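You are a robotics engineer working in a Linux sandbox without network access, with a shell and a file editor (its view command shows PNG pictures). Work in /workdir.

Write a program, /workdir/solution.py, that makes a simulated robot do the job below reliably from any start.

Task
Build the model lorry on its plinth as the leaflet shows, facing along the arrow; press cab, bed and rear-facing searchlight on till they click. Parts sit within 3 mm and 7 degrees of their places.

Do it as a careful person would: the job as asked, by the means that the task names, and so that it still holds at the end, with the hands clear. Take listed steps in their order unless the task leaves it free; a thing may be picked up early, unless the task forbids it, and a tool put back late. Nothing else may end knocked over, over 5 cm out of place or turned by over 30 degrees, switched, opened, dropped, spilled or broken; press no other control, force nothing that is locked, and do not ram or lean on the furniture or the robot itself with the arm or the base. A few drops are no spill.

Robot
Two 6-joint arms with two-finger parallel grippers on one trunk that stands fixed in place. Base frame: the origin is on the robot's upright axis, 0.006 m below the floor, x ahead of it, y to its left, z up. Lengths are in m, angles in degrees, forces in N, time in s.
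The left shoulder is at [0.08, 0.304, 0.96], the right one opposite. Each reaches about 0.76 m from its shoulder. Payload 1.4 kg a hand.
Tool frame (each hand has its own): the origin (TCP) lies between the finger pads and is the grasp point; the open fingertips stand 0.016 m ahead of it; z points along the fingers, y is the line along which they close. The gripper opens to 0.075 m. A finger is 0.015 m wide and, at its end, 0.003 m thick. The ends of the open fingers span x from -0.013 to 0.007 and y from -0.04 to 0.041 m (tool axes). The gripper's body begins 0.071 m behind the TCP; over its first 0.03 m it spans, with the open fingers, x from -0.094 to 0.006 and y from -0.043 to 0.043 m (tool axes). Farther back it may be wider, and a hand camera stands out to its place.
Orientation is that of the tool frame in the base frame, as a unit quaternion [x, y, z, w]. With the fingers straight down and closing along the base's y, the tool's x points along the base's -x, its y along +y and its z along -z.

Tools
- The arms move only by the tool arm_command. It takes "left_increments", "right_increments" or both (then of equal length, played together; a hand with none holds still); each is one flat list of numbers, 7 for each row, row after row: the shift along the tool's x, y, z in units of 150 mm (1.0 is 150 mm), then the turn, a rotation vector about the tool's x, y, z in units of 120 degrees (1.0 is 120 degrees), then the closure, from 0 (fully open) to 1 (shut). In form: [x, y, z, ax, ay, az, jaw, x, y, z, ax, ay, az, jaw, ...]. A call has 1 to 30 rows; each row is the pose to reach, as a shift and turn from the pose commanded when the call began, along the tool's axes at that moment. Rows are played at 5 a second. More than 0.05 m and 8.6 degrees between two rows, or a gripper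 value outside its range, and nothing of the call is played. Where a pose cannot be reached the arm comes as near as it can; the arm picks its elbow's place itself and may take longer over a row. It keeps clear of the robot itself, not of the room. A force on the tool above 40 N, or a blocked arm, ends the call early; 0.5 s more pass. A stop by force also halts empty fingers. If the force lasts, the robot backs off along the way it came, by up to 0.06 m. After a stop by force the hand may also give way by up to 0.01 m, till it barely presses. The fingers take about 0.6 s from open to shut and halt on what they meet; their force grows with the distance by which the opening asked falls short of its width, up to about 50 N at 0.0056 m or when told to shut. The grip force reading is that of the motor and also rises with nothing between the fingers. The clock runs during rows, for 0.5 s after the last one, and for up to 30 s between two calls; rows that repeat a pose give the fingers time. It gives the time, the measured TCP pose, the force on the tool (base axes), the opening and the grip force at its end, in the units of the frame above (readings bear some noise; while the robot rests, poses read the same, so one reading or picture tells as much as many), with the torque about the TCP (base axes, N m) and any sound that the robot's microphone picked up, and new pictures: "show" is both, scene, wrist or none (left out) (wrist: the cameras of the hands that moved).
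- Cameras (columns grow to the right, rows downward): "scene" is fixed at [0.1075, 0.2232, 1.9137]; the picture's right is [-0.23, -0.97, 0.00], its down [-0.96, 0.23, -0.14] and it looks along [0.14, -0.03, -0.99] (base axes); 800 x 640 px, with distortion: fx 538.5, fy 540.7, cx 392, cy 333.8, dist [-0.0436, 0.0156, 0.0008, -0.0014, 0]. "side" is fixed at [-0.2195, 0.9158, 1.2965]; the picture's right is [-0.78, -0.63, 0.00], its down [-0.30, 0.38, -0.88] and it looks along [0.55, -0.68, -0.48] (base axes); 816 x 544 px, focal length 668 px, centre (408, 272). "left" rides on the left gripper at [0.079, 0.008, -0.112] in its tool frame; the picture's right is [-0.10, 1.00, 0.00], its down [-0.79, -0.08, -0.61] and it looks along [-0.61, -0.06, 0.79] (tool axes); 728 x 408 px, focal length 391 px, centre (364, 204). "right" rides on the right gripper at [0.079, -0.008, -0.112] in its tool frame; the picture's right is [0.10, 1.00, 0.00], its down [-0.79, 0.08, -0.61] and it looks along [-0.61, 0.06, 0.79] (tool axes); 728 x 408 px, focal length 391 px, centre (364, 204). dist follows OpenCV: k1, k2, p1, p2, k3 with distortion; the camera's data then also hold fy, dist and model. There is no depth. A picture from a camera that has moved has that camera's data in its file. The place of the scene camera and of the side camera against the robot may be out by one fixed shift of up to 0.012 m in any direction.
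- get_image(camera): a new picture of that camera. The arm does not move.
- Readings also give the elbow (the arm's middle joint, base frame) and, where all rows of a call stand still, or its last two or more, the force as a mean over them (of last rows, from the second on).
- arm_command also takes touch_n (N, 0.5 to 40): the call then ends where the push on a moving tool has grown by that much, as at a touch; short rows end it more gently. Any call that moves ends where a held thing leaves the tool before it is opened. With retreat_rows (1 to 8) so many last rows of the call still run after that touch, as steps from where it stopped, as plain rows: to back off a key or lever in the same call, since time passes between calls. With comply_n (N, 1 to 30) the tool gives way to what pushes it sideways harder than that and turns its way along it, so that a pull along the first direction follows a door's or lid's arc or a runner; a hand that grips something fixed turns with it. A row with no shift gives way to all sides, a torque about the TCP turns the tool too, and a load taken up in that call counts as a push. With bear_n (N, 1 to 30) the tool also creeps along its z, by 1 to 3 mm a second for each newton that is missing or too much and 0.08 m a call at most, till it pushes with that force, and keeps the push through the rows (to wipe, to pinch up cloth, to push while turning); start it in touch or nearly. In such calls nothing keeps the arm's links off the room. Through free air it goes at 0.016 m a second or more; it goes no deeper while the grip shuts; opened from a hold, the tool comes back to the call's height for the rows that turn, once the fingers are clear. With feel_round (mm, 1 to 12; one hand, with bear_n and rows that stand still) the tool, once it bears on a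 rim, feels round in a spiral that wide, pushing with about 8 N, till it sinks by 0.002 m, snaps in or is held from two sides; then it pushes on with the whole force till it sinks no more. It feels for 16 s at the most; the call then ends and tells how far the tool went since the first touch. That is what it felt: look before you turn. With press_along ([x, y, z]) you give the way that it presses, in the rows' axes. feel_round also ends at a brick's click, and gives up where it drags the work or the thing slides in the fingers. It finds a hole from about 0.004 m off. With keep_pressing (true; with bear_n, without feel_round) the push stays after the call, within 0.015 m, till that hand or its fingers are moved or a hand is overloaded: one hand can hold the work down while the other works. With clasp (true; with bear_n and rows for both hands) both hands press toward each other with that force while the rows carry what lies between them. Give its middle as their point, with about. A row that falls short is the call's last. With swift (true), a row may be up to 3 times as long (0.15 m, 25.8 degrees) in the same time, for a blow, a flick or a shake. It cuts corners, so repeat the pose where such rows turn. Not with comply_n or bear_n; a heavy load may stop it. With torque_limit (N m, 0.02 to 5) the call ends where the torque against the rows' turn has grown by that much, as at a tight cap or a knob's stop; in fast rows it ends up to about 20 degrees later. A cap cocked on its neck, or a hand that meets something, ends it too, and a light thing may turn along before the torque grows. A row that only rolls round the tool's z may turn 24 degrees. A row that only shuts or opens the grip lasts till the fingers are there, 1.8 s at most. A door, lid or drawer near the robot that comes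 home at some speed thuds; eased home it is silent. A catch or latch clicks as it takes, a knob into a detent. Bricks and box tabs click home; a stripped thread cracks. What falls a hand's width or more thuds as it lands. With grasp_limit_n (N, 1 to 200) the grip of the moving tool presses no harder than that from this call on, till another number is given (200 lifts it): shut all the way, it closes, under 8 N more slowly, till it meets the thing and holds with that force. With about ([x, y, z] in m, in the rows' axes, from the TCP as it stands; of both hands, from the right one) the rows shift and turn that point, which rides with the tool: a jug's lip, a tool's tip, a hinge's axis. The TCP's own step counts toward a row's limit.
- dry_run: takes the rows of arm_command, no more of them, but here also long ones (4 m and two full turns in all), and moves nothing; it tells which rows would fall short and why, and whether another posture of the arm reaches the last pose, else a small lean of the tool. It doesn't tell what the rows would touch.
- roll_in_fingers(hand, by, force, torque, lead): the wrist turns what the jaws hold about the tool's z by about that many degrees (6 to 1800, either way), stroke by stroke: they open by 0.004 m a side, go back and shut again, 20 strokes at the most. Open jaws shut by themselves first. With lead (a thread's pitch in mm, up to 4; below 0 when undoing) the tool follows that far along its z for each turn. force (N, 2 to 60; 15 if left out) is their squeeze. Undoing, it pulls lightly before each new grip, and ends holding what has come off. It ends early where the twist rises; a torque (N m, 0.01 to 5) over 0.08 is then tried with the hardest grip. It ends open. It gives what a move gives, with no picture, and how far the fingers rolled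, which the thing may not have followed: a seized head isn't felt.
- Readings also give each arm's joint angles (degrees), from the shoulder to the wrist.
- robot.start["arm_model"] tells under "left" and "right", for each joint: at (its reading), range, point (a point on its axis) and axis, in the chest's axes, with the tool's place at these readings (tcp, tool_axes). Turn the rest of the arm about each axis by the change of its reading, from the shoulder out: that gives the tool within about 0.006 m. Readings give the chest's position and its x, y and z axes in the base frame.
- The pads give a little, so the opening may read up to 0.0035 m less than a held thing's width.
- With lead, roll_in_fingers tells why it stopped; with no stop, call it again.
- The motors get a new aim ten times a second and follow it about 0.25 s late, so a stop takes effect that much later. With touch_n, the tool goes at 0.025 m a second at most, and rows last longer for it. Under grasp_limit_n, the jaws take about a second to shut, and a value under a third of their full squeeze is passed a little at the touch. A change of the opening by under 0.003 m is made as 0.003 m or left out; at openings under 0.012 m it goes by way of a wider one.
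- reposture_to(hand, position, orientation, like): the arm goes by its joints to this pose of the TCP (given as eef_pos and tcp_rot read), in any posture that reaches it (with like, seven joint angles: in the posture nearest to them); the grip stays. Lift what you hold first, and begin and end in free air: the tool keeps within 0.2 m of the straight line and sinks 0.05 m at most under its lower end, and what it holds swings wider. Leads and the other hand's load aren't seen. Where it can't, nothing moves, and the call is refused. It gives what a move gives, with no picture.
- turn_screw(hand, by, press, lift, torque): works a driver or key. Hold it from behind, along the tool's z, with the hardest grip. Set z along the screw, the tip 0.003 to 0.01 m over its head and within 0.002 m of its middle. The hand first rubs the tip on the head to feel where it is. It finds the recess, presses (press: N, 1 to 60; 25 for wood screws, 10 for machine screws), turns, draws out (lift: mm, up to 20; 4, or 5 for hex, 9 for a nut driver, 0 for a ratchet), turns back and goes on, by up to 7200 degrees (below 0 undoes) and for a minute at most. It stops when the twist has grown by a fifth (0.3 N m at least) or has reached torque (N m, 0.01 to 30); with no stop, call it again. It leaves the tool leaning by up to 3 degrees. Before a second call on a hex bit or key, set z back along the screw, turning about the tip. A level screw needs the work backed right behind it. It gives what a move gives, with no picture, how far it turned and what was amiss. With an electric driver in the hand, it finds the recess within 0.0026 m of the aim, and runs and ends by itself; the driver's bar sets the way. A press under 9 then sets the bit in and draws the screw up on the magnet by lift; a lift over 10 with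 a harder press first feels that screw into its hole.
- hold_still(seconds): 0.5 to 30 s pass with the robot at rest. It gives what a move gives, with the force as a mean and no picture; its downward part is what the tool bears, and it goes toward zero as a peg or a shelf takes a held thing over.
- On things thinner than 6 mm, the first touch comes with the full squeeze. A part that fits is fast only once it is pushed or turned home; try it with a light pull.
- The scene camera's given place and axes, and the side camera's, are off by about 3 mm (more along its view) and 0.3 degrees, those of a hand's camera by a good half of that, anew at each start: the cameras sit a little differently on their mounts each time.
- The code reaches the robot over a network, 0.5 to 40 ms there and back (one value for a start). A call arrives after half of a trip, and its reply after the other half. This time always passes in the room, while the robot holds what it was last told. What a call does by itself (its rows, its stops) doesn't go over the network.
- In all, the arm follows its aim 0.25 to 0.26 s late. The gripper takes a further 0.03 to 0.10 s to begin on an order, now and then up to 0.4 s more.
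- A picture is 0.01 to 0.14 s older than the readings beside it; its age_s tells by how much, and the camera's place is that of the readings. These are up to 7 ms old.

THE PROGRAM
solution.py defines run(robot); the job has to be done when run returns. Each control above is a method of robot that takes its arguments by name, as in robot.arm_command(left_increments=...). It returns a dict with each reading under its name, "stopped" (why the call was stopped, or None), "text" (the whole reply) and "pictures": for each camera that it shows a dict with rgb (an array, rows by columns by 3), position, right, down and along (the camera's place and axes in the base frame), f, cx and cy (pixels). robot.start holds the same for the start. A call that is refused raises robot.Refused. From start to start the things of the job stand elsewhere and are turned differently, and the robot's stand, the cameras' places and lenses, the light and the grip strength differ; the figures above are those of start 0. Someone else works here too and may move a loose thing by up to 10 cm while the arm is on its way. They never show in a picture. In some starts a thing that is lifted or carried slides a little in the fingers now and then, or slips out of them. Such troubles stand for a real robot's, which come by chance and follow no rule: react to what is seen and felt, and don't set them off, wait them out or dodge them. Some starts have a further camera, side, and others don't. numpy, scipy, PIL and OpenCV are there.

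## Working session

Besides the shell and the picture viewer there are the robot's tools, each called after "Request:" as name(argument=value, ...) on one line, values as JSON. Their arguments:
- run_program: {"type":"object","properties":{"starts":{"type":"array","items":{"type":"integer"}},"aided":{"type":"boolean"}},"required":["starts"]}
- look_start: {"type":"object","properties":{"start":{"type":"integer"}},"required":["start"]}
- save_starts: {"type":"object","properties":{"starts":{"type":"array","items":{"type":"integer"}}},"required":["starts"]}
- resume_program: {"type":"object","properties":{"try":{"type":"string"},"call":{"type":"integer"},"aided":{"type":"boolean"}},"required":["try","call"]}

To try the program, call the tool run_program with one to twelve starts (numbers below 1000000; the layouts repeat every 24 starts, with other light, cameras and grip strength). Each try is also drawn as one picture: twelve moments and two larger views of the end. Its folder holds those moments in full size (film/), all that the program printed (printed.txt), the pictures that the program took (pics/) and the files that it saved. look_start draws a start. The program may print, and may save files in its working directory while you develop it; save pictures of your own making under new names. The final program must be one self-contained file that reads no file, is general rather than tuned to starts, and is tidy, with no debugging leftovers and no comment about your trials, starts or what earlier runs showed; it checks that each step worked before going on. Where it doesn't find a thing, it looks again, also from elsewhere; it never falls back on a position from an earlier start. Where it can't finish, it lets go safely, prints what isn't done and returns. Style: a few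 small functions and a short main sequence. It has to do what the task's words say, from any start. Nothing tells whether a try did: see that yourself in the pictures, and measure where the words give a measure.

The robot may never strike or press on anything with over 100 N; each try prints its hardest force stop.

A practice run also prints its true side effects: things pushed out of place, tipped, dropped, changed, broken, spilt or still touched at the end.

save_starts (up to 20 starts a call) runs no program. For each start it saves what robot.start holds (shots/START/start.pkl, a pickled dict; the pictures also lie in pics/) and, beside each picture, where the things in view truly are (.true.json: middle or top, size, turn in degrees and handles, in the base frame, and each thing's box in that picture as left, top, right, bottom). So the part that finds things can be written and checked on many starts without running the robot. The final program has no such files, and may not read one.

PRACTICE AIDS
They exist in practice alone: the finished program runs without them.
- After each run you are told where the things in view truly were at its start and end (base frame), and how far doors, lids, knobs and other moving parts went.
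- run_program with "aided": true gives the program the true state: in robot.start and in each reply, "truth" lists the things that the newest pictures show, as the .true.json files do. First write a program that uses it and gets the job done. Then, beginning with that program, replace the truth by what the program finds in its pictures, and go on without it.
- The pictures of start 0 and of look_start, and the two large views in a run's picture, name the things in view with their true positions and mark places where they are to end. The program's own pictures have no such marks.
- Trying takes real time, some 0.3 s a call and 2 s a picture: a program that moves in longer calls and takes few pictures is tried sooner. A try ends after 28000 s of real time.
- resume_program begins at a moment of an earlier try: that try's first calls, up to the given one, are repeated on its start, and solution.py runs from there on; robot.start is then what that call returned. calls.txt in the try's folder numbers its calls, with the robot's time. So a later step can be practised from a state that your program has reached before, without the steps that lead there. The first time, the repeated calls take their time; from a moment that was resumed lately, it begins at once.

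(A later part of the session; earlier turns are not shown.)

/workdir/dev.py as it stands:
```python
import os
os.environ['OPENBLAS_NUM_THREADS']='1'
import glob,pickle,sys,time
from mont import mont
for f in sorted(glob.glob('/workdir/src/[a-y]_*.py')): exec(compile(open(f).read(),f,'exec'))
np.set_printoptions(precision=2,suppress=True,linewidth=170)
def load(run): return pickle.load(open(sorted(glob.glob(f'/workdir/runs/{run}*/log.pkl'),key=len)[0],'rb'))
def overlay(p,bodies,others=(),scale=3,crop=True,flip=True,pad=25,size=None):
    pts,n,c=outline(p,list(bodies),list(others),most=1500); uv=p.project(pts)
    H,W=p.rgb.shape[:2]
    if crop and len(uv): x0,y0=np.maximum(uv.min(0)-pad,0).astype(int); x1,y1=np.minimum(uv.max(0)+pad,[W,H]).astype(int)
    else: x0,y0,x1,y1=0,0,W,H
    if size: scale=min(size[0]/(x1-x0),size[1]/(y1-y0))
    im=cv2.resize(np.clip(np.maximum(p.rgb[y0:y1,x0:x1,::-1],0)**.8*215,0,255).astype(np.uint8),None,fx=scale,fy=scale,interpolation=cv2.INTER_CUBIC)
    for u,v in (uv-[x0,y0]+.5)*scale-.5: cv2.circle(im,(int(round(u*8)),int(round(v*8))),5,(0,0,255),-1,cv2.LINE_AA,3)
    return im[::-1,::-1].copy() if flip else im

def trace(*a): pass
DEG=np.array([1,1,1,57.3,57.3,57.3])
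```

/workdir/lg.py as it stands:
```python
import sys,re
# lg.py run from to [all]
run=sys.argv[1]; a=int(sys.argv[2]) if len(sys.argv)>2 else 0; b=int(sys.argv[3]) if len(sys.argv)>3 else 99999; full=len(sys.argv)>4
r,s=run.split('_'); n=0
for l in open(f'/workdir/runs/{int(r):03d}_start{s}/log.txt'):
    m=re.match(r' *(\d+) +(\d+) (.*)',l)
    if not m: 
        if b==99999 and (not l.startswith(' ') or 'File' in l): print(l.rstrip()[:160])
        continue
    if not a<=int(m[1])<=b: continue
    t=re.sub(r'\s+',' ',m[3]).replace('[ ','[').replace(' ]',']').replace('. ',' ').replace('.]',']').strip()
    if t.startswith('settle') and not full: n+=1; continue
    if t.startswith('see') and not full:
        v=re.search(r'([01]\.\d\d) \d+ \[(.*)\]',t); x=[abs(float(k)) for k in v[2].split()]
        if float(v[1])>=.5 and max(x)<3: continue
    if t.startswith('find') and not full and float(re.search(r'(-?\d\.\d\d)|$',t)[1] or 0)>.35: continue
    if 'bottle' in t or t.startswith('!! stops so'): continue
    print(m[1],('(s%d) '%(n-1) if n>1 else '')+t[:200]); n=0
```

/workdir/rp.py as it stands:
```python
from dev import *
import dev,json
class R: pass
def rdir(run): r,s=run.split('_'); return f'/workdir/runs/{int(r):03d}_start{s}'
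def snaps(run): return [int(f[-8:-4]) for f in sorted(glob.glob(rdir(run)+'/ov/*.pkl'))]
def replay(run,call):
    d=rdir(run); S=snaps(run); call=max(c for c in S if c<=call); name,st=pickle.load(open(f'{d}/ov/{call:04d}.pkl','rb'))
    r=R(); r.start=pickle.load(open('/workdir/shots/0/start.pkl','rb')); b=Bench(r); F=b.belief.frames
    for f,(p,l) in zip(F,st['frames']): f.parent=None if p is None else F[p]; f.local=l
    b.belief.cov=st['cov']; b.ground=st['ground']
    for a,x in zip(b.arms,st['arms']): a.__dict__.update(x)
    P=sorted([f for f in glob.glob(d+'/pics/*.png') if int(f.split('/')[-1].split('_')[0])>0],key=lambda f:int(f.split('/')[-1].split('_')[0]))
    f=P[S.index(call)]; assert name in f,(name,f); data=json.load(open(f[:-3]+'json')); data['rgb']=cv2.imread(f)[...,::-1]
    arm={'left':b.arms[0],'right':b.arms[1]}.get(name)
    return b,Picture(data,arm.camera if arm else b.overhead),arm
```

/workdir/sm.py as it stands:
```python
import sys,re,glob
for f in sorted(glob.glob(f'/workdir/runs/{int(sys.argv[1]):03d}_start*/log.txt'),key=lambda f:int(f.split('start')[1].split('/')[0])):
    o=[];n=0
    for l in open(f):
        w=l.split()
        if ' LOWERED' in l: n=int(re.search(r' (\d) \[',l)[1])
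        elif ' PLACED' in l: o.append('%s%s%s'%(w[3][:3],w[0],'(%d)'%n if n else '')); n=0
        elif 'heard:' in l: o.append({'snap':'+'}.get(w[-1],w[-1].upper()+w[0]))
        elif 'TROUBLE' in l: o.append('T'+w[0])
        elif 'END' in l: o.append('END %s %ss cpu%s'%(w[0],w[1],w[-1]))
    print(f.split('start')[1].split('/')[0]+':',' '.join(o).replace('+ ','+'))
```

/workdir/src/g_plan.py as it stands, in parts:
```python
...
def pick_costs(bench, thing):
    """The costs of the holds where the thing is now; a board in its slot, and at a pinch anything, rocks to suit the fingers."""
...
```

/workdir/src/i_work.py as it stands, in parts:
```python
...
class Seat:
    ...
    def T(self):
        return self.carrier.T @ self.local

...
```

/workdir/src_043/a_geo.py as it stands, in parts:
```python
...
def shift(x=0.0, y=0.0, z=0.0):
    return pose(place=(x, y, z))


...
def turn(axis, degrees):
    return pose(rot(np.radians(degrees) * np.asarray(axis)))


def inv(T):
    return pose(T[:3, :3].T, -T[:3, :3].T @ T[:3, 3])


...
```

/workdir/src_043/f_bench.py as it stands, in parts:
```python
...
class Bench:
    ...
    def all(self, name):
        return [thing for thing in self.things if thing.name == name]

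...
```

Request:
run_program(starts=[3019,3020,3021,3022,3023,3028,3039,3052,3065,3076,3087,3100])

```text
start 3019: the program ran to its end; ended at 1494 s after 1374 calls; force stops 0; side effects: none; picture: runs/046_start3019/film.png
truly, at the start (base frame, m): wheel axle middle [0.639, -0.016, 0.754], turned -96.0 degrees; wheel axle middle [0.458, 0.056, 0.754], turned -95.0 degrees; wheel axle middle [0.623, 0.158, 0.754], turned -26.0 degrees; lorry chassis middle [0.462, 0.261, 0.75], turned -119.0 degrees; model radiator middle [0.566, -0.327, 0.753], turned -94.0 degrees; lorry bonnet middle [0.277, -0.555, 0.751], turned -22.0 degrees; spare wheel middle [0.367, -0.075, 0.74], turned 84.0 degrees; side board middle [0.489, -0.412, 0.755], turned -125.0 degrees; side board middle [0.519, -0.432, 0.755], turned -125.0 degrees; tail board middle [0.548, -0.453, 0.755], turned -125.0 degrees; lorry cab middle [0.47, -0.572, 0.756], turned -120.0 degrees; lorry bed middle [0.364, -0.413, 0.758], turned 32.0 degrees; searchlight middle [0.374, -0.241, 0.75], turned -5.0 degrees; slotted block middle [0.519, -0.432, 0.741], turned -125.0 degrees
truly, at the end (base frame, m): wheel axle middle [0.536, -0.085, 0.768], turned -102.0 degrees; wheel axle middle [0.501, -0.246, 0.768], turned -102.0 degrees; wheel axle middle [0.511, -0.199, 0.768], turned -102.0 degrees; lorry chassis middle [0.52, -0.156, 0.779], turned -102.0 degrees; model radiator middle [0.542, -0.056, 0.808], turned -102.0 degrees; lorry bonnet middle [0.535, -0.088, 0.806], turned 78.0 degrees; spare wheel middle [0.502, -0.238, 0.811], turned -10.0 degrees; side board middle [0.546, -0.226, 0.818], turned 78.0 degrees; side board middle [0.467, -0.208, 0.818], turned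 -102.0 degrees; tail board middle [0.495, -0.272, 0.818], turned -12.0 degrees; lorry cab middle [0.525, -0.133, 0.821], turned -102.0 degrees; lorry bed middle [0.506, -0.22, 0.813], turned -102.0 degrees; searchlight middle [0.511, -0.199, 0.85], turned -102.0 degrees
The lorry is built.

start 3020: the program ran to its end; ended at 1555 s after 1368 calls; force stops 0; side effects: none; picture: runs/046_start3020/film.png
truly, at the start (base frame, m): wheel axle middle [0.36, 0.49, 0.76], turned 38.0 degrees; wheel axle middle [0.279, 0.341, 0.76], turned 18.0 degrees; wheel axle middle [0.343, 0.612, 0.76], turned -166.0 degrees; lorry chassis middle [0.139, 0.612, 0.757], turned -49.0 degrees; model radiator middle [0.428, -0.222, 0.759], turned 102.0 degrees; lorry bonnet middle [0.291, -0.175, 0.757], turned 164.0 degrees; spare wheel middle [0.361, 0.052, 0.746], turned -3.0 degrees; side board middle [0.456, -0.018, 0.761], turned -106.0 degrees; side board middle [0.49, -0.027, 0.761], turned -106.0 degrees; tail board middle [0.525, -0.037, 0.761], turned -106.0 degrees; lorry cab middle [0.293, 0.157, 0.763], turned 21.0 degrees; lorry bed middle [0.349, -0.053, 0.764], turned 9.0 degrees; searchlight middle [0.465, 0.084, 0.757], turned -83.0 degrees; slotted block middle [0.49, -0.027, 0.748], turned -106.0 degrees
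truly, at the end (base frame, m): wheel axle middle [0.411, 0.175, 0.774], turned 103.0 degrees; wheel axle middle [0.373, 0.335, 0.774], turned 103.0 degrees; wheel axle middle [0.4, 0.222, 0.774], turned 103.0 degrees; lorry chassis middle [0.389, 0.265, 0.786], turned -77.0 degrees; model radiator middle [0.366, 0.364, 0.814], turned -77.0 degrees; lorry bonnet middle [0.373, 0.332, 0.812], turned -77.0 degrees; spare wheel middle [0.408, 0.183, 0.817], turned -9.0 degrees; side board middle [0.442, 0.213, 0.824], turned -77.0 degrees; side board middle [0.365, 0.195, 0.824], turned 103.0 degrees; tail board middle [0.416, 0.149, 0.824], turned -166.0 degrees; lorry cab middle [0.384, 0.288, 0.827], turned -77.0 degrees; lorry bed middle [0.404, 0.201, 0.819], turned -77.0 degrees; searchlight middle [0.399, 0.222, 0.856], turned -77.0 degrees
The lorry is built.

start 3021: the program ran to its end; ended at 1501 s after 1356 calls; force stops 0; side effects: none; picture: runs/046_start3021/film.png
truly, at the start (base frame, m): wheel axle middle [0.62, 0.295, 0.762], turned -81.0 degrees; wheel axle middle [0.483, 0.161, 0.762], turned 114.0 degrees; wheel axle middle [0.59, 0.445, 0.762], turned 157.0 degrees; lorry chassis middle [0.421, 0.416, 0.759], turned 67.0 degrees; model radiator middle [0.357, -0.002, 0.761], turned 62.0 degrees; lorry bonnet middle [0.346, 0.121, 0.759], turned 58.0 degrees; spare wheel middle [0.413, 0.066, 0.748], turned -93.0 degrees; side board middle [0.558, -0.203, 0.763], turned -98.0 degrees; side board middle [0.594, -0.208, 0.763], turned -98.0 degrees; tail board middle [0.63, -0.213, 0.763], turned -98.0 degrees; lorry cab middle [0.542, -0.424, 0.765], turned -29.0 degrees; lorry bed middle [0.404, -0.233, 0.766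], turned 121.0 degrees; searchlight middle [0.313, -0.375, 0.759], turned 118.0 degrees
truly, at the end (base frame, m): wheel axle middle [0.525, -0.069, 0.776], turned -95.0 degrees; wheel axle middle [0.538, 0.095, 0.776], turned 85.0 degrees; wheel axle middle [0.529, -0.021, 0.776], turned 85.0 degrees; lorry chassis middle [0.532, 0.023, 0.788], turned -95.0 degrees; model radiator middle [0.54, 0.125, 0.816], turned -95.0 degrees; lorry bonnet middle [0.537, 0.093, 0.814], turned 85.0 degrees; spare wheel middle [0.526, -0.06, 0.819], turned 31.0 degrees; side board middle [0.567, -0.043, 0.826], turned -95.0 degrees; side board middle [0.487, -0.036, 0.826], turned -95.0 degrees; tail board middle [0.521, -0.096, 0.826], turned 175.0 degrees; lorry cab middle [0.534, 0.047, 0.829], turned -94.0 degrees; lorry bed middle [0.526, -0.042, 0.821], turned -95.0 degrees; searchlight middle [0.528, -0.02, 0.858], turned -95.0 degrees
The lorry is built.

start 3022: the program ran to its end; ended at 1561 s after 1492 calls; force stops 0; side effects: none; picture: runs/046_start3022/film.png
truly, at the start (base frame, m): wheel axle middle [0.655, 0.231, 0.767], turned -55.0 degrees; wheel axle middle [0.71, 0.327, 0.767], turned 89.0 degrees; wheel axle middle [0.686, 0.484, 0.767], turned -126.0 degrees; lorry chassis middle [0.452, 0.295, 0.764], turned -113.0 degrees; model radiator middle [0.461, -0.216, 0.766], turned -56.0 degrees; lorry bonnet middle [0.292, -0.185, 0.764], turned 159.0 degrees; spare wheel middle [0.44, 0.048, 0.753], turned -159.0 degrees; side board middle [0.553, -0.179, 0.768], turned -136.0 degrees; side board middle [0.578, -0.205, 0.768], turned -136.0 degrees; tail board middle [0.603, -0.231, 0.768], turned -136.0 degrees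; lorry cab middle [0.382, -0.413, 0.77], turned 136.0 degrees; lorry bed middle [0.369, -0.081, 0.771], turned -98.0 degrees; searchlight middle [0.28, -0.408, 0.764], turned 6.0 degrees
truly, at the end (base frame, m): wheel axle middle [0.587, 0.087, 0.782], turned -105.0 degrees; wheel axle middle [0.544, -0.071, 0.781], turned 75.0 degrees; wheel axle middle [0.557, -0.024, 0.781], turned -105.0 degrees; lorry chassis middle [0.568, 0.018, 0.793], turned -105.0 degrees; model radiator middle [0.595, 0.117, 0.822], turned -106.0 degrees; lorry bonnet middle [0.586, 0.085, 0.82], turned -104.0 degrees; spare wheel middle [0.546, -0.063, 0.825], turned -175.0 degrees; side board middle [0.591, -0.053, 0.832], turned -105.0 degrees; side board middle [0.513, -0.032, 0.832], turned -105.0 degrees; tail board middle [0.537, -0.097, 0.832], turned 165.0 degrees; lorry cab middle [0.574, 0.041, 0.835], turned -105.0 degrees; lorry bed middle [0.551, -0.045, 0.827], turned -105.0 degrees; searchlight middle [0.557, -0.024, 0.863], turned -105.0 degrees
The lorry is built.

start 3023: the program ran to its end; ended at 1395 s after 1308 calls; force stops 0; side effects: none; picture: runs/046_start3023/film.png
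truly, at the start (base frame, m): wheel axle middle [0.456, 0.503, 0.763], turned 164.0 degrees; wheel axle middle [0.479, 0.232, 0.763], turned 86.0 degrees; wheel axle middle [0.358, 0.042, 0.763], turned -9.0 degrees; lorry chassis middle [0.289, 0.318, 0.759], turned -98.0 degrees; model radiator middle [0.577, -0.551, 0.762], turned 106.0 degrees; lorry bonnet middle [0.483, -0.255, 0.76], turned -64.0 degrees; spare wheel middle [0.274, -0.064, 0.749], turned -125.0 degrees; side board middle [0.554, -0.301, 0.764], turned -79.0 degrees; side board middle [0.59, -0.294, 0.764], turned -79.0 degrees; tail board middle [0.625, -0.288, 0.764], turned -79.0 degrees; lorry cab middle [0.355, -0.363, 0.766], turned 101.0 degrees; lorry bed middle [0.352, -0.189, 0.767], turned -79.0 degrees; searchlight middle [0.479, -0.361, 0.76], turned -25.0 degrees; leaflet middle [0.691, 0.091, 0.875], turned -76.0 degrees; slotted block middle [0.59, -0.294, 0.75], turned -79.0 degrees
truly, at the end (base frame, m): wheel axle middle [0.474, -0.067, 0.777], turned 93.0 degrees; wheel axle middle [0.477, -0.114, 0.777], turned 94.0 degrees; wheel axle middle [0.467, 0.049, 0.777], turned 94.0 degrees; lorry chassis middle [0.471, -0.023, 0.789], turned -87.0 degrees; model radiator middle [0.464, 0.08, 0.817], turned -87.0 degrees; lorry bonnet middle [0.467, 0.047, 0.815], turned -87.0 degrees; spare wheel middle [0.476, -0.106, 0.82], turned -55.0 degrees; side board middle [0.514, -0.084, 0.827], turned 93.0 degrees; side board middle [0.435, -0.088, 0.827], turned -87.0 degrees; tail board middle [0.478, -0.142, 0.827], turned -177.0 degrees; lorry cab middle [0.47, 0.001, 0.83], turned -86.0 degrees; lorry bed middle [0.475, -0.088, 0.822], turned -87.0 degrees; searchlight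 middle [0.474, -0.067, 0.859], turned -87.0 degrees
The lorry is built.

start 3028: the program ran to its end; ended at 763 s after 508 calls; force stops 0; side effects: none; picture: runs/046_start3028/film.png
truly, at the start (base frame, m): wheel axle middle [0.392, -0.114, 0.752], turned -122.0 degrees; wheel axle middle [0.751, 0.241, 0.752], turned 173.0 degrees; wheel axle middle [0.618, 0.121, 0.752], turned 24.0 degrees; lorry chassis middle [0.536, 0.345, 0.749], turned -84.0 degrees; model radiator middle [0.416, -0.482, 0.751], turned 94.0 degrees; lorry bonnet middle [0.637, -0.17, 0.749], turned -136.0 degrees; spare wheel middle [0.485, 0.128, 0.738], turned -151.0 degrees; side board middle [0.505, -0.342, 0.753], turned -90.0 degrees; side board middle [0.541, -0.342, 0.753], turned -90.0 degrees; tail board middle [0.577, -0.343, 0.753], turned -90.0 degrees; lorry cab middle [0.52, -0.471, 0.755], turned 157.0 degrees; lorry bed middle [0.399, -0.26, 0.756], turned -65.0 degrees; searchlight middle [0.295, -0.419, 0.749], turned -113.0 degrees; slotted block middle [0.541, -0.342, 0.74], turned -90.0 degrees
truly, at the end (base frame, m): wheel axle middle [0.532, -0.166, 0.766], turned -101.0 degrees; wheel axle middle [0.799, 0.201, 0.753], turned -126.0 degrees; wheel axle middle [0.563, -0.006, 0.767], turned 79.0 degrees; lorry chassis middle [0.536, 0.345, 0.749], turned -84.0 degrees; model radiator middle [0.416, -0.482, 0.751], turned 94.0 degrees; lorry bonnet middle [0.637, -0.17, 0.749], turned -136.0 degrees; spare wheel middle [0.485, 0.128, 0.738], turned -151.0 degrees; side board middle [0.505, -0.342, 0.753], turned -90.0 degrees; side board middle [0.541, -0.342, 0.753], turned -90.0 degrees; tail board middle [0.577,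 -0.343, 0.753], turned -90.0 degrees; lorry cab middle [0.52, -0.471, 0.755], turned 157.0 degrees; lorry bed middle [0.399, -0.26, 0.756], turned -65.0 degrees; searchlight middle [0.295, -0.419, 0.749], turned -113.0 degrees
Setback: no way to bring the axle to its place
Setback: no way to bring the axle to its place
Setback: no way to bring the axle to its place
Setback: no way to bring the axle to its place
Setback: no way to bring the axle to its place
Setback: no way to bring the axle to its place
Setback: no way to bring the axle to its place
Setback: no way to bring the axle to its place
Setback: no way to bring the axle to its place
Setback: no way to bring the axle to its place
Not done: axle, chassis, bonnet, radiator, cab, bed, spare wheel, side board, side board, tail board, searchlight

start 3039: the program ran to its end; ended at 1587 s after 1407 calls; force stops 0; side effects: none; picture: runs/046_start3039/film.png
truly, at the start (base frame, m): wheel axle middle [0.316, -0.002, 0.756], turned -23.0 degrees; wheel axle middle [0.614, 0.147, 0.756], turned -117.0 degrees; wheel axle middle [0.49, 0.041, 0.756], turned 25.0 degrees; lorry chassis middle [0.284, 0.308, 0.752], turned -114.0 degrees; model radiator middle [0.258, -0.565, 0.755], turned 29.0 degrees; lorry bonnet middle [0.475, -0.307, 0.753], turned -13.0 degrees; spare wheel middle [0.25, 0.103, 0.742], turned 53.0 degrees; side board middle [0.363, -0.421, 0.757], turned -111.0 degrees; side board middle [0.397, -0.433, 0.757], turned -111.0 degrees; tail board middle [0.431, -0.446, 0.757], turned -111.0 degrees; lorry cab middle [0.225, -0.374, 0.758], turned -38.0 degrees; lorry bed middle [0.272, -0.141, 0.76], turned 70.0 degrees; searchlight middle [0.317, -0.26, 0.753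], turned -70.0 degrees; slotted block middle [0.397, -0.433, 0.743], turned -111.0 degrees; leaflet middle [0.694, -0.14, 0.867], turned -104.0 degrees
truly, at the end (base frame, m): wheel axle middle [0.411, -0.034, 0.77], turned -98.0 degrees; wheel axle middle [0.395, -0.148, 0.77], turned -98.0 degrees; wheel axle middle [0.388, -0.196, 0.77], turned 82.0 degrees; lorry chassis middle [0.401, -0.104, 0.781], turned -98.0 degrees; model radiator middle [0.415, -0.003, 0.81], turned -99.0 degrees; lorry bonnet middle [0.41, -0.036, 0.808], turned -98.0 degrees; spare wheel middle [0.388, -0.187, 0.813], turned 0.0 degrees; side board middle [0.431, -0.173, 0.82], turned 82.0 degrees; side board middle [0.352, -0.161, 0.82], turned 82.0 degrees; tail board middle [0.383, -0.222, 0.82], turned 172.0 degrees; lorry cab middle [0.404, -0.081, 0.823], turned -98.0 degrees; lorry bed middle [0.391, -0.169, 0.815], turned -98.0 degrees; searchlight middle [0.395, -0.148, 0.852], turned -99.0 degrees
Setback: no way to bring the searchlight to its place
The lorry is built.

start 3052: the program ran to its end; ended at 1534 s after 1384 calls; force stops 0; side effects: none; picture: runs/046_start3052/film.png
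truly, at the start (base frame, m): wheel axle middle [0.392, -0.114, 0.761], turned -122.0 degrees; wheel axle middle [0.751, 0.241, 0.761], turned 173.0 degrees; wheel axle middle [0.618, 0.121, 0.761], turned 24.0 degrees; lorry chassis middle [0.536, 0.345, 0.758], turned -84.0 degrees; model radiator middle [0.416, -0.482, 0.76], turned 94.0 degrees; lorry bonnet middle [0.637, -0.17, 0.758], turned -136.0 degrees; spare wheel middle [0.485, 0.128, 0.747], turned -151.0 degrees; side board middle [0.505, -0.342, 0.762], turned -90.0 degrees; side board middle [0.541, -0.342, 0.762], turned -90.0 degrees; tail board middle [0.577, -0.343, 0.762], turned -90.0 degrees; lorry cab middle [0.52, -0.471, 0.764], turned 157.0 degrees; lorry bed middle [0.399, -0.26, 0.765], turned -65.0 degrees; searchlight middle [0.295, -0.419, 0.758], turned -113.0 degrees; slotted block middle [0.541, -0.342, 0.749], turned -90.0 degrees
truly, at the end (base frame, m): wheel axle middle [0.532, -0.166, 0.775], turned -101.0 degrees; wheel axle middle [0.541, -0.119, 0.775], turned 79.0 degrees; wheel axle middle [0.564, -0.005, 0.775], turned 79.0 degrees; lorry chassis middle [0.549, -0.076, 0.787], turned -101.0 degrees; model radiator middle [0.569, 0.024, 0.815], turned -101.0 degrees; lorry bonnet middle [0.562, -0.008, 0.813], turned -101.0 degrees; spare wheel middle [0.532, -0.158, 0.818], turned -159.0 degrees; side board middle [0.497, -0.13, 0.825], turned 79.0 degrees; side board middle [0.576, -0.146, 0.825], turned 79.0 degrees; tail board middle [0.526, -0.193, 0.825], turned 169.0 degrees; lorry cab middle [0.554, -0.053, 0.828], turned -101.0 degrees; lorry bed middle [0.536, -0.14, 0.82], turned -101.0 degrees; searchlight middle [0.541, -0.119, 0.857], turned -101.0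 degrees
The lorry is built.

start 3065: the program ran to its end; ended at 1569 s after 1400 calls; force stops 0; side effects: none; picture: runs/046_start3065/film.png
truly, at the start (base frame, m): wheel axle middle [0.515, 0.211, 0.766], turned -100.0 degrees; wheel axle middle [0.672, 0.279, 0.766], turned 51.0 degrees; wheel axle middle [0.629, 0.39, 0.766], turned 104.0 degrees; lorry chassis middle [0.353, 0.407, 0.763], turned -100.0 degrees; model radiator middle [0.255, -0.367, 0.765], turned -162.0 degrees; lorry bonnet middle [0.428, -0.372, 0.763], turned 146.0 degrees; spare wheel middle [0.358, 0.036, 0.752], turned -109.0 degrees; side board middle [0.369, -0.233, 0.767], turned -76.0 degrees; side board middle [0.404, -0.225, 0.767], turned -76.0 degrees; tail board middle [0.439, -0.216, 0.767], turned -76.0 degrees; lorry cab middle [0.235, -0.219, 0.769], turned 157.0 degrees; lorry bed middle [0.264, -0.07, 0.77], turned 0.0 degrees; searchlight middle [0.34, -0.369, 0.763], turned 6.0 degrees; slotted block middle [0.404, -0.225, 0.754], turned -76.0 degrees
truly, at the end (base frame, m): wheel axle middle [0.473, 0.112, 0.78], turned -102.0 degrees; wheel axle middle [0.439, -0.049, 0.78], turned 78.0 degrees; wheel axle middle [0.449, -0.002, 0.78], turned 78.0 degrees; lorry chassis middle [0.458, 0.042, 0.792], turned -102.0 degrees; model radiator middle [0.479, 0.142, 0.82], turned -102.0 degrees; lorry bonnet middle [0.472, 0.11, 0.818], turned -102.0 degrees; spare wheel middle [0.441, -0.041, 0.823], turned 50.0 degrees; side board middle [0.406, -0.012, 0.83], turned 78.0 degrees; side board middle [0.485, -0.028, 0.83], turned 78.0 degrees; tail board middle [0.434, -0.075, 0.83], turned -12.0 degrees; lorry cab middle [0.463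, 0.065, 0.833], turned -102.0 degrees; lorry bed middle [0.445, -0.022, 0.825], turned -102.0 degrees; searchlight middle [0.449, -0.001, 0.862], turned -102.0 degrees
The lorry is built.

start 3076: the program ran to its end; ended at 1626 s after 1509 calls; force stops 0; side effects: none; picture: runs/046_start3076/film.png
truly, at the start (base frame, m): wheel axle middle [0.392, -0.114, 0.768], turned -122.0 degrees; wheel axle middle [0.751, 0.241, 0.768], turned 173.0 degrees; wheel axle middle [0.618, 0.121, 0.768], turned 24.0 degrees; lorry chassis middle [0.536, 0.345, 0.764], turned -84.0 degrees; model radiator middle [0.416, -0.482, 0.767], turned 94.0 degrees; lorry bonnet middle [0.637, -0.17, 0.765], turned -136.0 degrees; spare wheel middle [0.485, 0.128, 0.754], turned -151.0 degrees; side board middle [0.505, -0.342, 0.769], turned -90.0 degrees; side board middle [0.541, -0.342, 0.769], turned -90.0 degrees; tail board middle [0.577, -0.343, 0.769], turned -90.0 degrees; lorry cab middle [0.52, -0.471, 0.77], turned 157.0 degrees; lorry bed middle [0.399, -0.261, 0.772], turned -65.0 degrees; searchlight middle [0.295, -0.419, 0.764], turned -113.0 degrees; slotted block middle [0.541, -0.342, 0.755], turned -90.0 degrees
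truly, at the end (base frame, m): wheel axle middle [0.532, -0.166, 0.782], turned -101.0 degrees; wheel axle middle [0.541, -0.119, 0.782], turned 79.0 degrees; wheel axle middle [0.564, -0.005, 0.782], turned 79.0 degrees; lorry chassis middle [0.549, -0.076, 0.793], turned -101.0 degrees; model radiator middle [0.569, 0.025, 0.822], turned -101.0 degrees; lorry bonnet middle [0.562, -0.008, 0.82], turned -101.0 degrees; spare wheel middle [0.532, -0.158, 0.825], turned -161.0 degrees; side board middle [0.497, -0.129, 0.832], turned 78.0 degrees; side board middle [0.576, -0.146, 0.832], turned 78.0 degrees; tail board middle [0.525, -0.193, 0.832], turned -12.0 degrees; lorry cab middle [0.554, -0.053, 0.835], turned -101.0 degrees; lorry bed middle [0.536, -0.14, 0.827], turned -102.0 degrees; searchlight middle [0.541, -0.119, 0.863], turned -102.0 degrees
The lorry is built.

start 3087: the program ran to its end; ended at 1416 s after 1220 calls; force stops 0; side effects: none; picture: runs/046_start3087/film.png
truly, at the start (base frame, m): wheel axle middle [0.316, -0.002, 0.762], turned -23.0 degrees; wheel axle middle [0.614, 0.147, 0.762], turned -117.0 degrees; wheel axle middle [0.49, 0.041, 0.762], turned 25.0 degrees; lorry chassis middle [0.284, 0.308, 0.759], turned -114.0 degrees; model radiator middle [0.258, -0.565, 0.761], turned 29.0 degrees; lorry bonnet middle [0.475, -0.307, 0.759], turned -13.0 degrees; spare wheel middle [0.25, 0.103, 0.748], turned 53.0 degrees; side board middle [0.363, -0.421, 0.763], turned -111.0 degrees; side board middle [0.397, -0.433, 0.763], turned -111.0 degrees; tail board middle [0.431, -0.446, 0.763], turned -111.0 degrees; lorry cab middle [0.225, -0.374, 0.765], turned -38.0 degrees; lorry bed middle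 [0.272, -0.141, 0.767], turned 70.0 degrees; searchlight middle [0.317, -0.26, 0.759], turned -70.0 degrees; slotted block middle [0.397, -0.433, 0.75], turned -111.0 degrees; leaflet middle [0.694, -0.14, 0.874], turned -104.0 degrees
truly, at the end (base frame, m): wheel axle middle [0.411, -0.034, 0.776], turned -98.0 degrees; wheel axle middle [0.395, -0.149, 0.776], turned -98.0 degrees; wheel axle middle [0.388, -0.196, 0.776], turned 82.0 degrees; lorry chassis middle [0.401, -0.105, 0.788], turned -98.0 degrees; model radiator middle [0.415, -0.004, 0.816], turned -98.0 degrees; lorry bonnet middle [0.41, -0.036, 0.814], turned -98.0 degrees; spare wheel middle [0.389, -0.188, 0.82], turned 10.0 degrees; side board middle [0.431, -0.173, 0.827], turned 82.0 degrees; side board middle [0.352, -0.162, 0.827], turned 82.0 degrees; tail board middle [0.385, -0.223, 0.827], turned -8.0 degrees; lorry cab middle [0.404, -0.082, 0.829], turned -98.0 degrees; lorry bed middle [0.391, -0.17, 0.822], turned -98.0 degrees; searchlight middle [0.394, -0.148, 0.858], turned -97.0 degrees
The lorry is built.

start 3100: the program ran to its end; ended at 1493 s after 1324 calls; force stops 0; side effects: none; picture: runs/046_start3100/film.png
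truly, at the start (base frame, m): wheel axle middle [0.392, -0.114, 0.76], turned -122.0 degrees; wheel axle middle [0.751, 0.241, 0.76], turned 173.0 degrees; wheel axle middle [0.618, 0.121, 0.76], turned 24.0 degrees; lorry chassis middle [0.536, 0.345, 0.756], turned -84.0 degrees; model radiator middle [0.416, -0.482, 0.759], turned 94.0 degrees; lorry bonnet middle [0.637, -0.17, 0.757], turned -136.0 degrees; spare wheel middle [0.485, 0.128, 0.746], turned -151.0 degrees; side board middle [0.505, -0.342, 0.761], turned -90.0 degrees; side board middle [0.541, -0.342, 0.761], turned -90.0 degrees; tail board middle [0.577, -0.343, 0.761], turned -90.0 degrees; lorry cab middle [0.52, -0.471, 0.762], turned 157.0 degrees; lorry bed middle [0.399, -0.261, 0.764], turned -65.0 degrees; searchlight middle [0.295, -0.419, 0.756], turned -113.0 degrees; slotted block middle [0.541, -0.342, 0.747], turned -90.0 degrees
truly, at the end (base frame, m): wheel axle middle [0.532, -0.165, 0.774], turned -101.0 degrees; wheel axle middle [0.542, -0.118, 0.774], turned 79.0 degrees; wheel axle middle [0.564, -0.004, 0.774], turned 79.0 degrees; lorry chassis middle [0.549, -0.075, 0.785], turned -101.0 degrees; model radiator middle [0.569, 0.026, 0.814], turned -101.0 degrees; lorry bonnet middle [0.563, -0.006, 0.812], turned -101.0 degrees; spare wheel middle [0.533, -0.157, 0.817], turned -162.0 degrees; side board middle [0.499, -0.129, 0.824], turned 79.0 degrees; side board middle [0.576, -0.144, 0.824], turned 79.0 degrees; tail board middle [0.526, -0.192, 0.824], turned -11.0 degrees; lorry cab middle [0.554, -0.052, 0.827], turned -101.0 degrees; lorry bed middle [0.537, -0.139, 0.819], turned -101.0 degrees; searchlight middle [0.541, -0.118, 0.856], turned -101.0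 degrees
The lorry is built.
```

```bash
cd /workdir && python3 sm.py 46; cat > reach.py <<'E'
from rp import *
dev.trace=lambda *a:None
b,p,arm=replay('46_3028',60)
arm=b.arms[0]; arm.errors=np.r_[np.zeros(6),np.radians([0,0.03,0.03,0.48,0.4,0.4]),np.zeros(6)]
for t in b.things:
    if t.parent is b.table: t.local=shift(3000,0,0)@t.local
for name in sys.argv[1:] or ['axle','chassis','bonnet','radiator','cab','bed','spare wheel','searchlight','slotted block']:
    t=b.all(name)[0]; keep=t.local
    for caution in (1,0.1):
        out=[]
        for a in b.arms: a.caution=caution; a.mishaps=[]
        for d in (680,700,720,740,760,780):
            n=0
            for yaw in range(0,360,30):
                r=np.sqrt(d*d-(960-b.table.T[2,3]-20)**2)
                t.local=inv(b.table.T)@shift(80+r,300,b.table.T[2,3])@turn(Z,yaw+7)@t.kind.rests[0]
                n+=np.isfinite(pick_costs(b,t)[0]).any()
            out.append(n)
        print(name.ljust(14),caution,*out)
    t.local=keep
E
time python3 reach.py
```

```text
3019: axl90 axl139 axl194 cha247 bon295 rad358 +cab421 +bed485 spa535 sid597 sid656 tai706 sea769 +sea792 END 813 1371s cpu95
3020: axl91 axl135 axl182 cha227 bon276 rad356 +cab442 +bed506 spa550 sid611 sid668 tai718 +sea809 END 822 1459s cpu102
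3021: axl101 axl149 axl194 cha262 bon315 rad372 +cab457 +bed519 spa568 sid629 sid687 tai733 +sea796 END 811 1419s cpu101
3022: axl77 axl131 axl177 cha263 bon321 rad416 +cab477 +bed535 spa589 sid656 sid722 tai775 +sea866 END 883 1431s cpu103
3023: axl83 axl129 axl172 cha223 bon264 rad318 +cab386 +bed450 spa497 sid558 sid622 tai671 sea732 +sea760 END 781 1353s cpu101
3028: axl102 axl147 T154 T167 T182 T197 T212 T227 T242 T257 T272 T286 END 294 633s cpu54
3039: axl105 axl153 axl204 cha255 bon302 rad364 +cab446 +bed514 spa563 sid634 sid691 tai741 T749 +sea836 END 847 1489s cpu118
3052: axl99 axl155 axl207 cha300 bon347 rad400 +cab490 +bed557 spa607 sid659 sid710 tai765 +sea821 END 832 1433s cpu102
3065: axl90 axl144 axl191 cha249 bon302 rad383 +cab442 +bed505 spa566 sid633 sid690 tai741 +sea826 END 841 1415s cpu106
3076: axl106 axl160 axl220 cha316 bon364 rad423 +cab504 +bed559 spa609 sid676 sid761(1) tai803 +sea854 sid865 sid904 END 910 1551s cpu112
3087: axl111 axl160 axl205 cha261 bon307 rad353 +cab431 +bed488 spa544 sid594 sid640 tai684 +sea734 END 741 1349s cpu112
3100: axl106 axl156 axl198 cha285 bon330 rad390 +cab471 +bed529 spa575 sid631 sid687 tai733 +sea786 END 797 1378s cpu101
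axle           1 12 12 10 8 4 0
axle           0.1 12 12 10 10 6 0
chassis        1 6 4 1 0 0 0
chassis        0.1 8 7 4 1 0 0
bonnet         1 12 8 0 0 0 0
bonnet         0.1 12 12 8 4 0 0
radiator       1 12 10 6 3 0 0
radiator       0.1 12 12 12 11 4 0
cab            1 12 9 5 0 0 0
cab            0.1 12 12 12 4 0 0
bed            1 8 6 6 4 3 0
bed            0.1 12 11 8 6 6 4
spare wheel    1 12 12 0 0 0 0
spare wheel    0.1 12 12 12 0 0 0
searchlight    1 5 3 1 0 0 0
searchlight    0.1 8 7 3 0 0 0
slotted block  1 6 6 4 4 0 0
slotted block  0.1 6 6 4 4 2 0
real	6m19.990s
user	6m5.133s
sys	0m0.237s
```

```bash
cd /workdir && python3 lg.py 46_3076 700 910 | grep -v " see \|doubted" | cut -c1-170; python3 lg.py 46_3076 855 866 all | cut -c1-150
```

```text
711 HELD side board 0.25 0.21 [-0.7 0.9 0.7 1 0.6 -0.4]
727 (s10) hover [-0.3 -1.2 20 -0.4 -0.9 -0.1]
728 sunk [-1.2 -0 16.3 -0.1 -0.6 -0.1]
729 shaken [-4.3 -0.8 14.7 -0.2 0.5 -0.2]
730 bore [-2.7 6.7 7.5 0.6 1.2 0.2]
731 bore [-2.9 6.2 7.5 0.5 1.2 0.1]
733 LOWERED side board 0 [-2.5 3.2 13.5 0.5 4.9 0.5]
751 (s6) hover [0.1 -0.4 19.8 -0.8 -0.2 0.1]
752 sunk [-0.7 0.7 12.2 -0.2 0.3 0.1]
753 bore [0.6 2.5 -0.7 0.4 -0.1 0.1]
755 LOWERED side board 1 [0.3 -0.3 -0.1 2.7 0.1 -0.2]
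761 PLACED side board [[True, True], [True, True]] lorry [-2.3 0.6 -0.2] [0.6 0.9 1 3.1 -0.2 0.1]
769 PLAN tail board 9.7 [('r', 5, 10)]
778 gripped 3.9 5 [-0.7 0.7 0.9 0.4 -0.5 0.2]
793 (s3) hover [0.4 -0.8 19.1 -0.1 -0.1 0.2]
794 sunk [-0.4 0.7 10.3 0.8 0.3 0.2]
795 bore [-0.8 0.5 0.1 -0.2 0 0]
797 LOWERED tail board 0 [-0.4 0.6 0.3 -0.2 -0 0.1]
803 PLACED tail board [[True, True], [True, True]] lorry [-2 1.4 -0.2] [-0.4 0.6 0.2 0.1 0.1 -0.2]
810 PLAN searchlight 8.8 [('r', 42, 45)]
820 (s4) gripped 41.2 42 [-0.8 -0.1 -0.9 0.2 -0.2 0.2]
836 hover [0.3 -1 11.7 -0.6 0.2 1.3]
837 sunk [0.7 -0 7.7 -0.2 0.2 1.4]
838 shaken [2.5 0.4 6.5 0.2 -0.3 1.5]
839 bore [1.1 -0.2 6.2 -0.6 -0.4 -0.2]
840 bore [1.1 -0.5 4.8 0.1 0 0.1]
842 LOWERED searchlight 0 [0.5 0.1 5.8 0.1 0.2 0]
843 pressed 8.29 [0.1 -0 -0 0 -0 0] [1.0, 0.1, 8.9]
844 pressed 12.57 [-0 0.3 0.2 0.1 0 0.1] [1.1, 0.4, 11.7]
845 pressed 16.86 [-1.3 0.4 -1.6 0.2 0.3 0.1] [-2.4, -0.8, 16.2]
846 pressed 21.14 [-2.5 0.1 -4 0.1 0.5 0.1] [-0.6, -0.1, 20.6]
847 !! heard: snap
847 pressed 25.43 [-2.7 0.2 -8.9 0.2 0.7 0.2] [1.5, 1.1, 23.9]
854 PLACED searchlight [[True, True], [True, True]] lorry [-1.7 1.3 -0.2] [0.3 0.3 0 0.3 0.5 -0.3]
859 REVIEWED side board [7.5 0.3 0.5 0.5 -0 0.1]
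865 PLACED side board [[True, True]] lorry [-2.3 0.8 -0.4] [7.2 0.2 0.6 0.6 0.1 -0]
865 PLAN side board 9.4 [('r', 5, 20)]
873 (s2) gripped 3.9 5 [0.1 -0.6 1.4 0.5 -0.1 0]
894 hover [-0.1 -1.3 19.1 -0.1 0.1 -0.2]
895 sunk [-0.4 0 13.1 0.6 0.3 -0.2]
896 bore [-0.7 1.6 -0.9 0.5 0.1 0]
898 LOWERED side board 0 [-0.7 0.9 -0.8 0.5 0.2 0.1]
904 PLACED side board [[True, True], [True, True]] lorry [-0.6 1.2 0] [-0.5 1.4 0.8 0.4 -0 -0.1]
910 END cpu 112
859 see r chassis 0.60 497 [0.3 -0.8 0.5 0.1 0.1 -0.1]
859 see r bonnet 0.66 286 [-0.1 0 -0 -0 -0 0]
859 see r chassis 0.60 509 [-0.1 -0.1 0.1 0 0.1 0]
859 see r radiator 0.71 82 [0.2 -0.2 -0.3 0 0.1 0]
859 see r bed 0.57 514 [-0 -0.2 0.1 0 0 -0.1]
859 see r spare wheel 0.86 36 [-0.2 0.4 -0.5 0 -0 -0.1]
859 see r bed 0.58 513 [0.1 -0.2 -0 0 0 -0]
859 see r side board 0.52 31 [0 0 0 -0 -0 -0]
859 see r bed 0.59 516 [0.1 -0.1 -0 0 0 -0]
859 doubted
859 see r side board 0.72 179 [2 6.7 -0.5 -0.7 -2.6 -0.1]
859 REVIEWED side board [7.5 0.3 0.5 0.5 -0 0.1]
859 see r bed 0.61 515 [0.1 -0.1 0 0 0 -0]
859 see r tail board 0.00 0 [0 0 0 0 0 0]
864 see r side board 0.51 215 [0.3 -0.9 0.3 -0.1 0.1 -0.1]
865 see r bed 0.55 608 [0.5 -0.1 -0.6 0 -0 -0]
865 see r side board 0.48 220 [-0.1 0.2 -0.1 -0.1 -0.1 -0.1]
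865 PLACED side board [[True, True]] lorry [-2.3 0.8 -0.4] [7.2 0.2 0.6 0.6 0.1 -0]
865 PLAN side board 9.4 [('r', 5, 20)]
```

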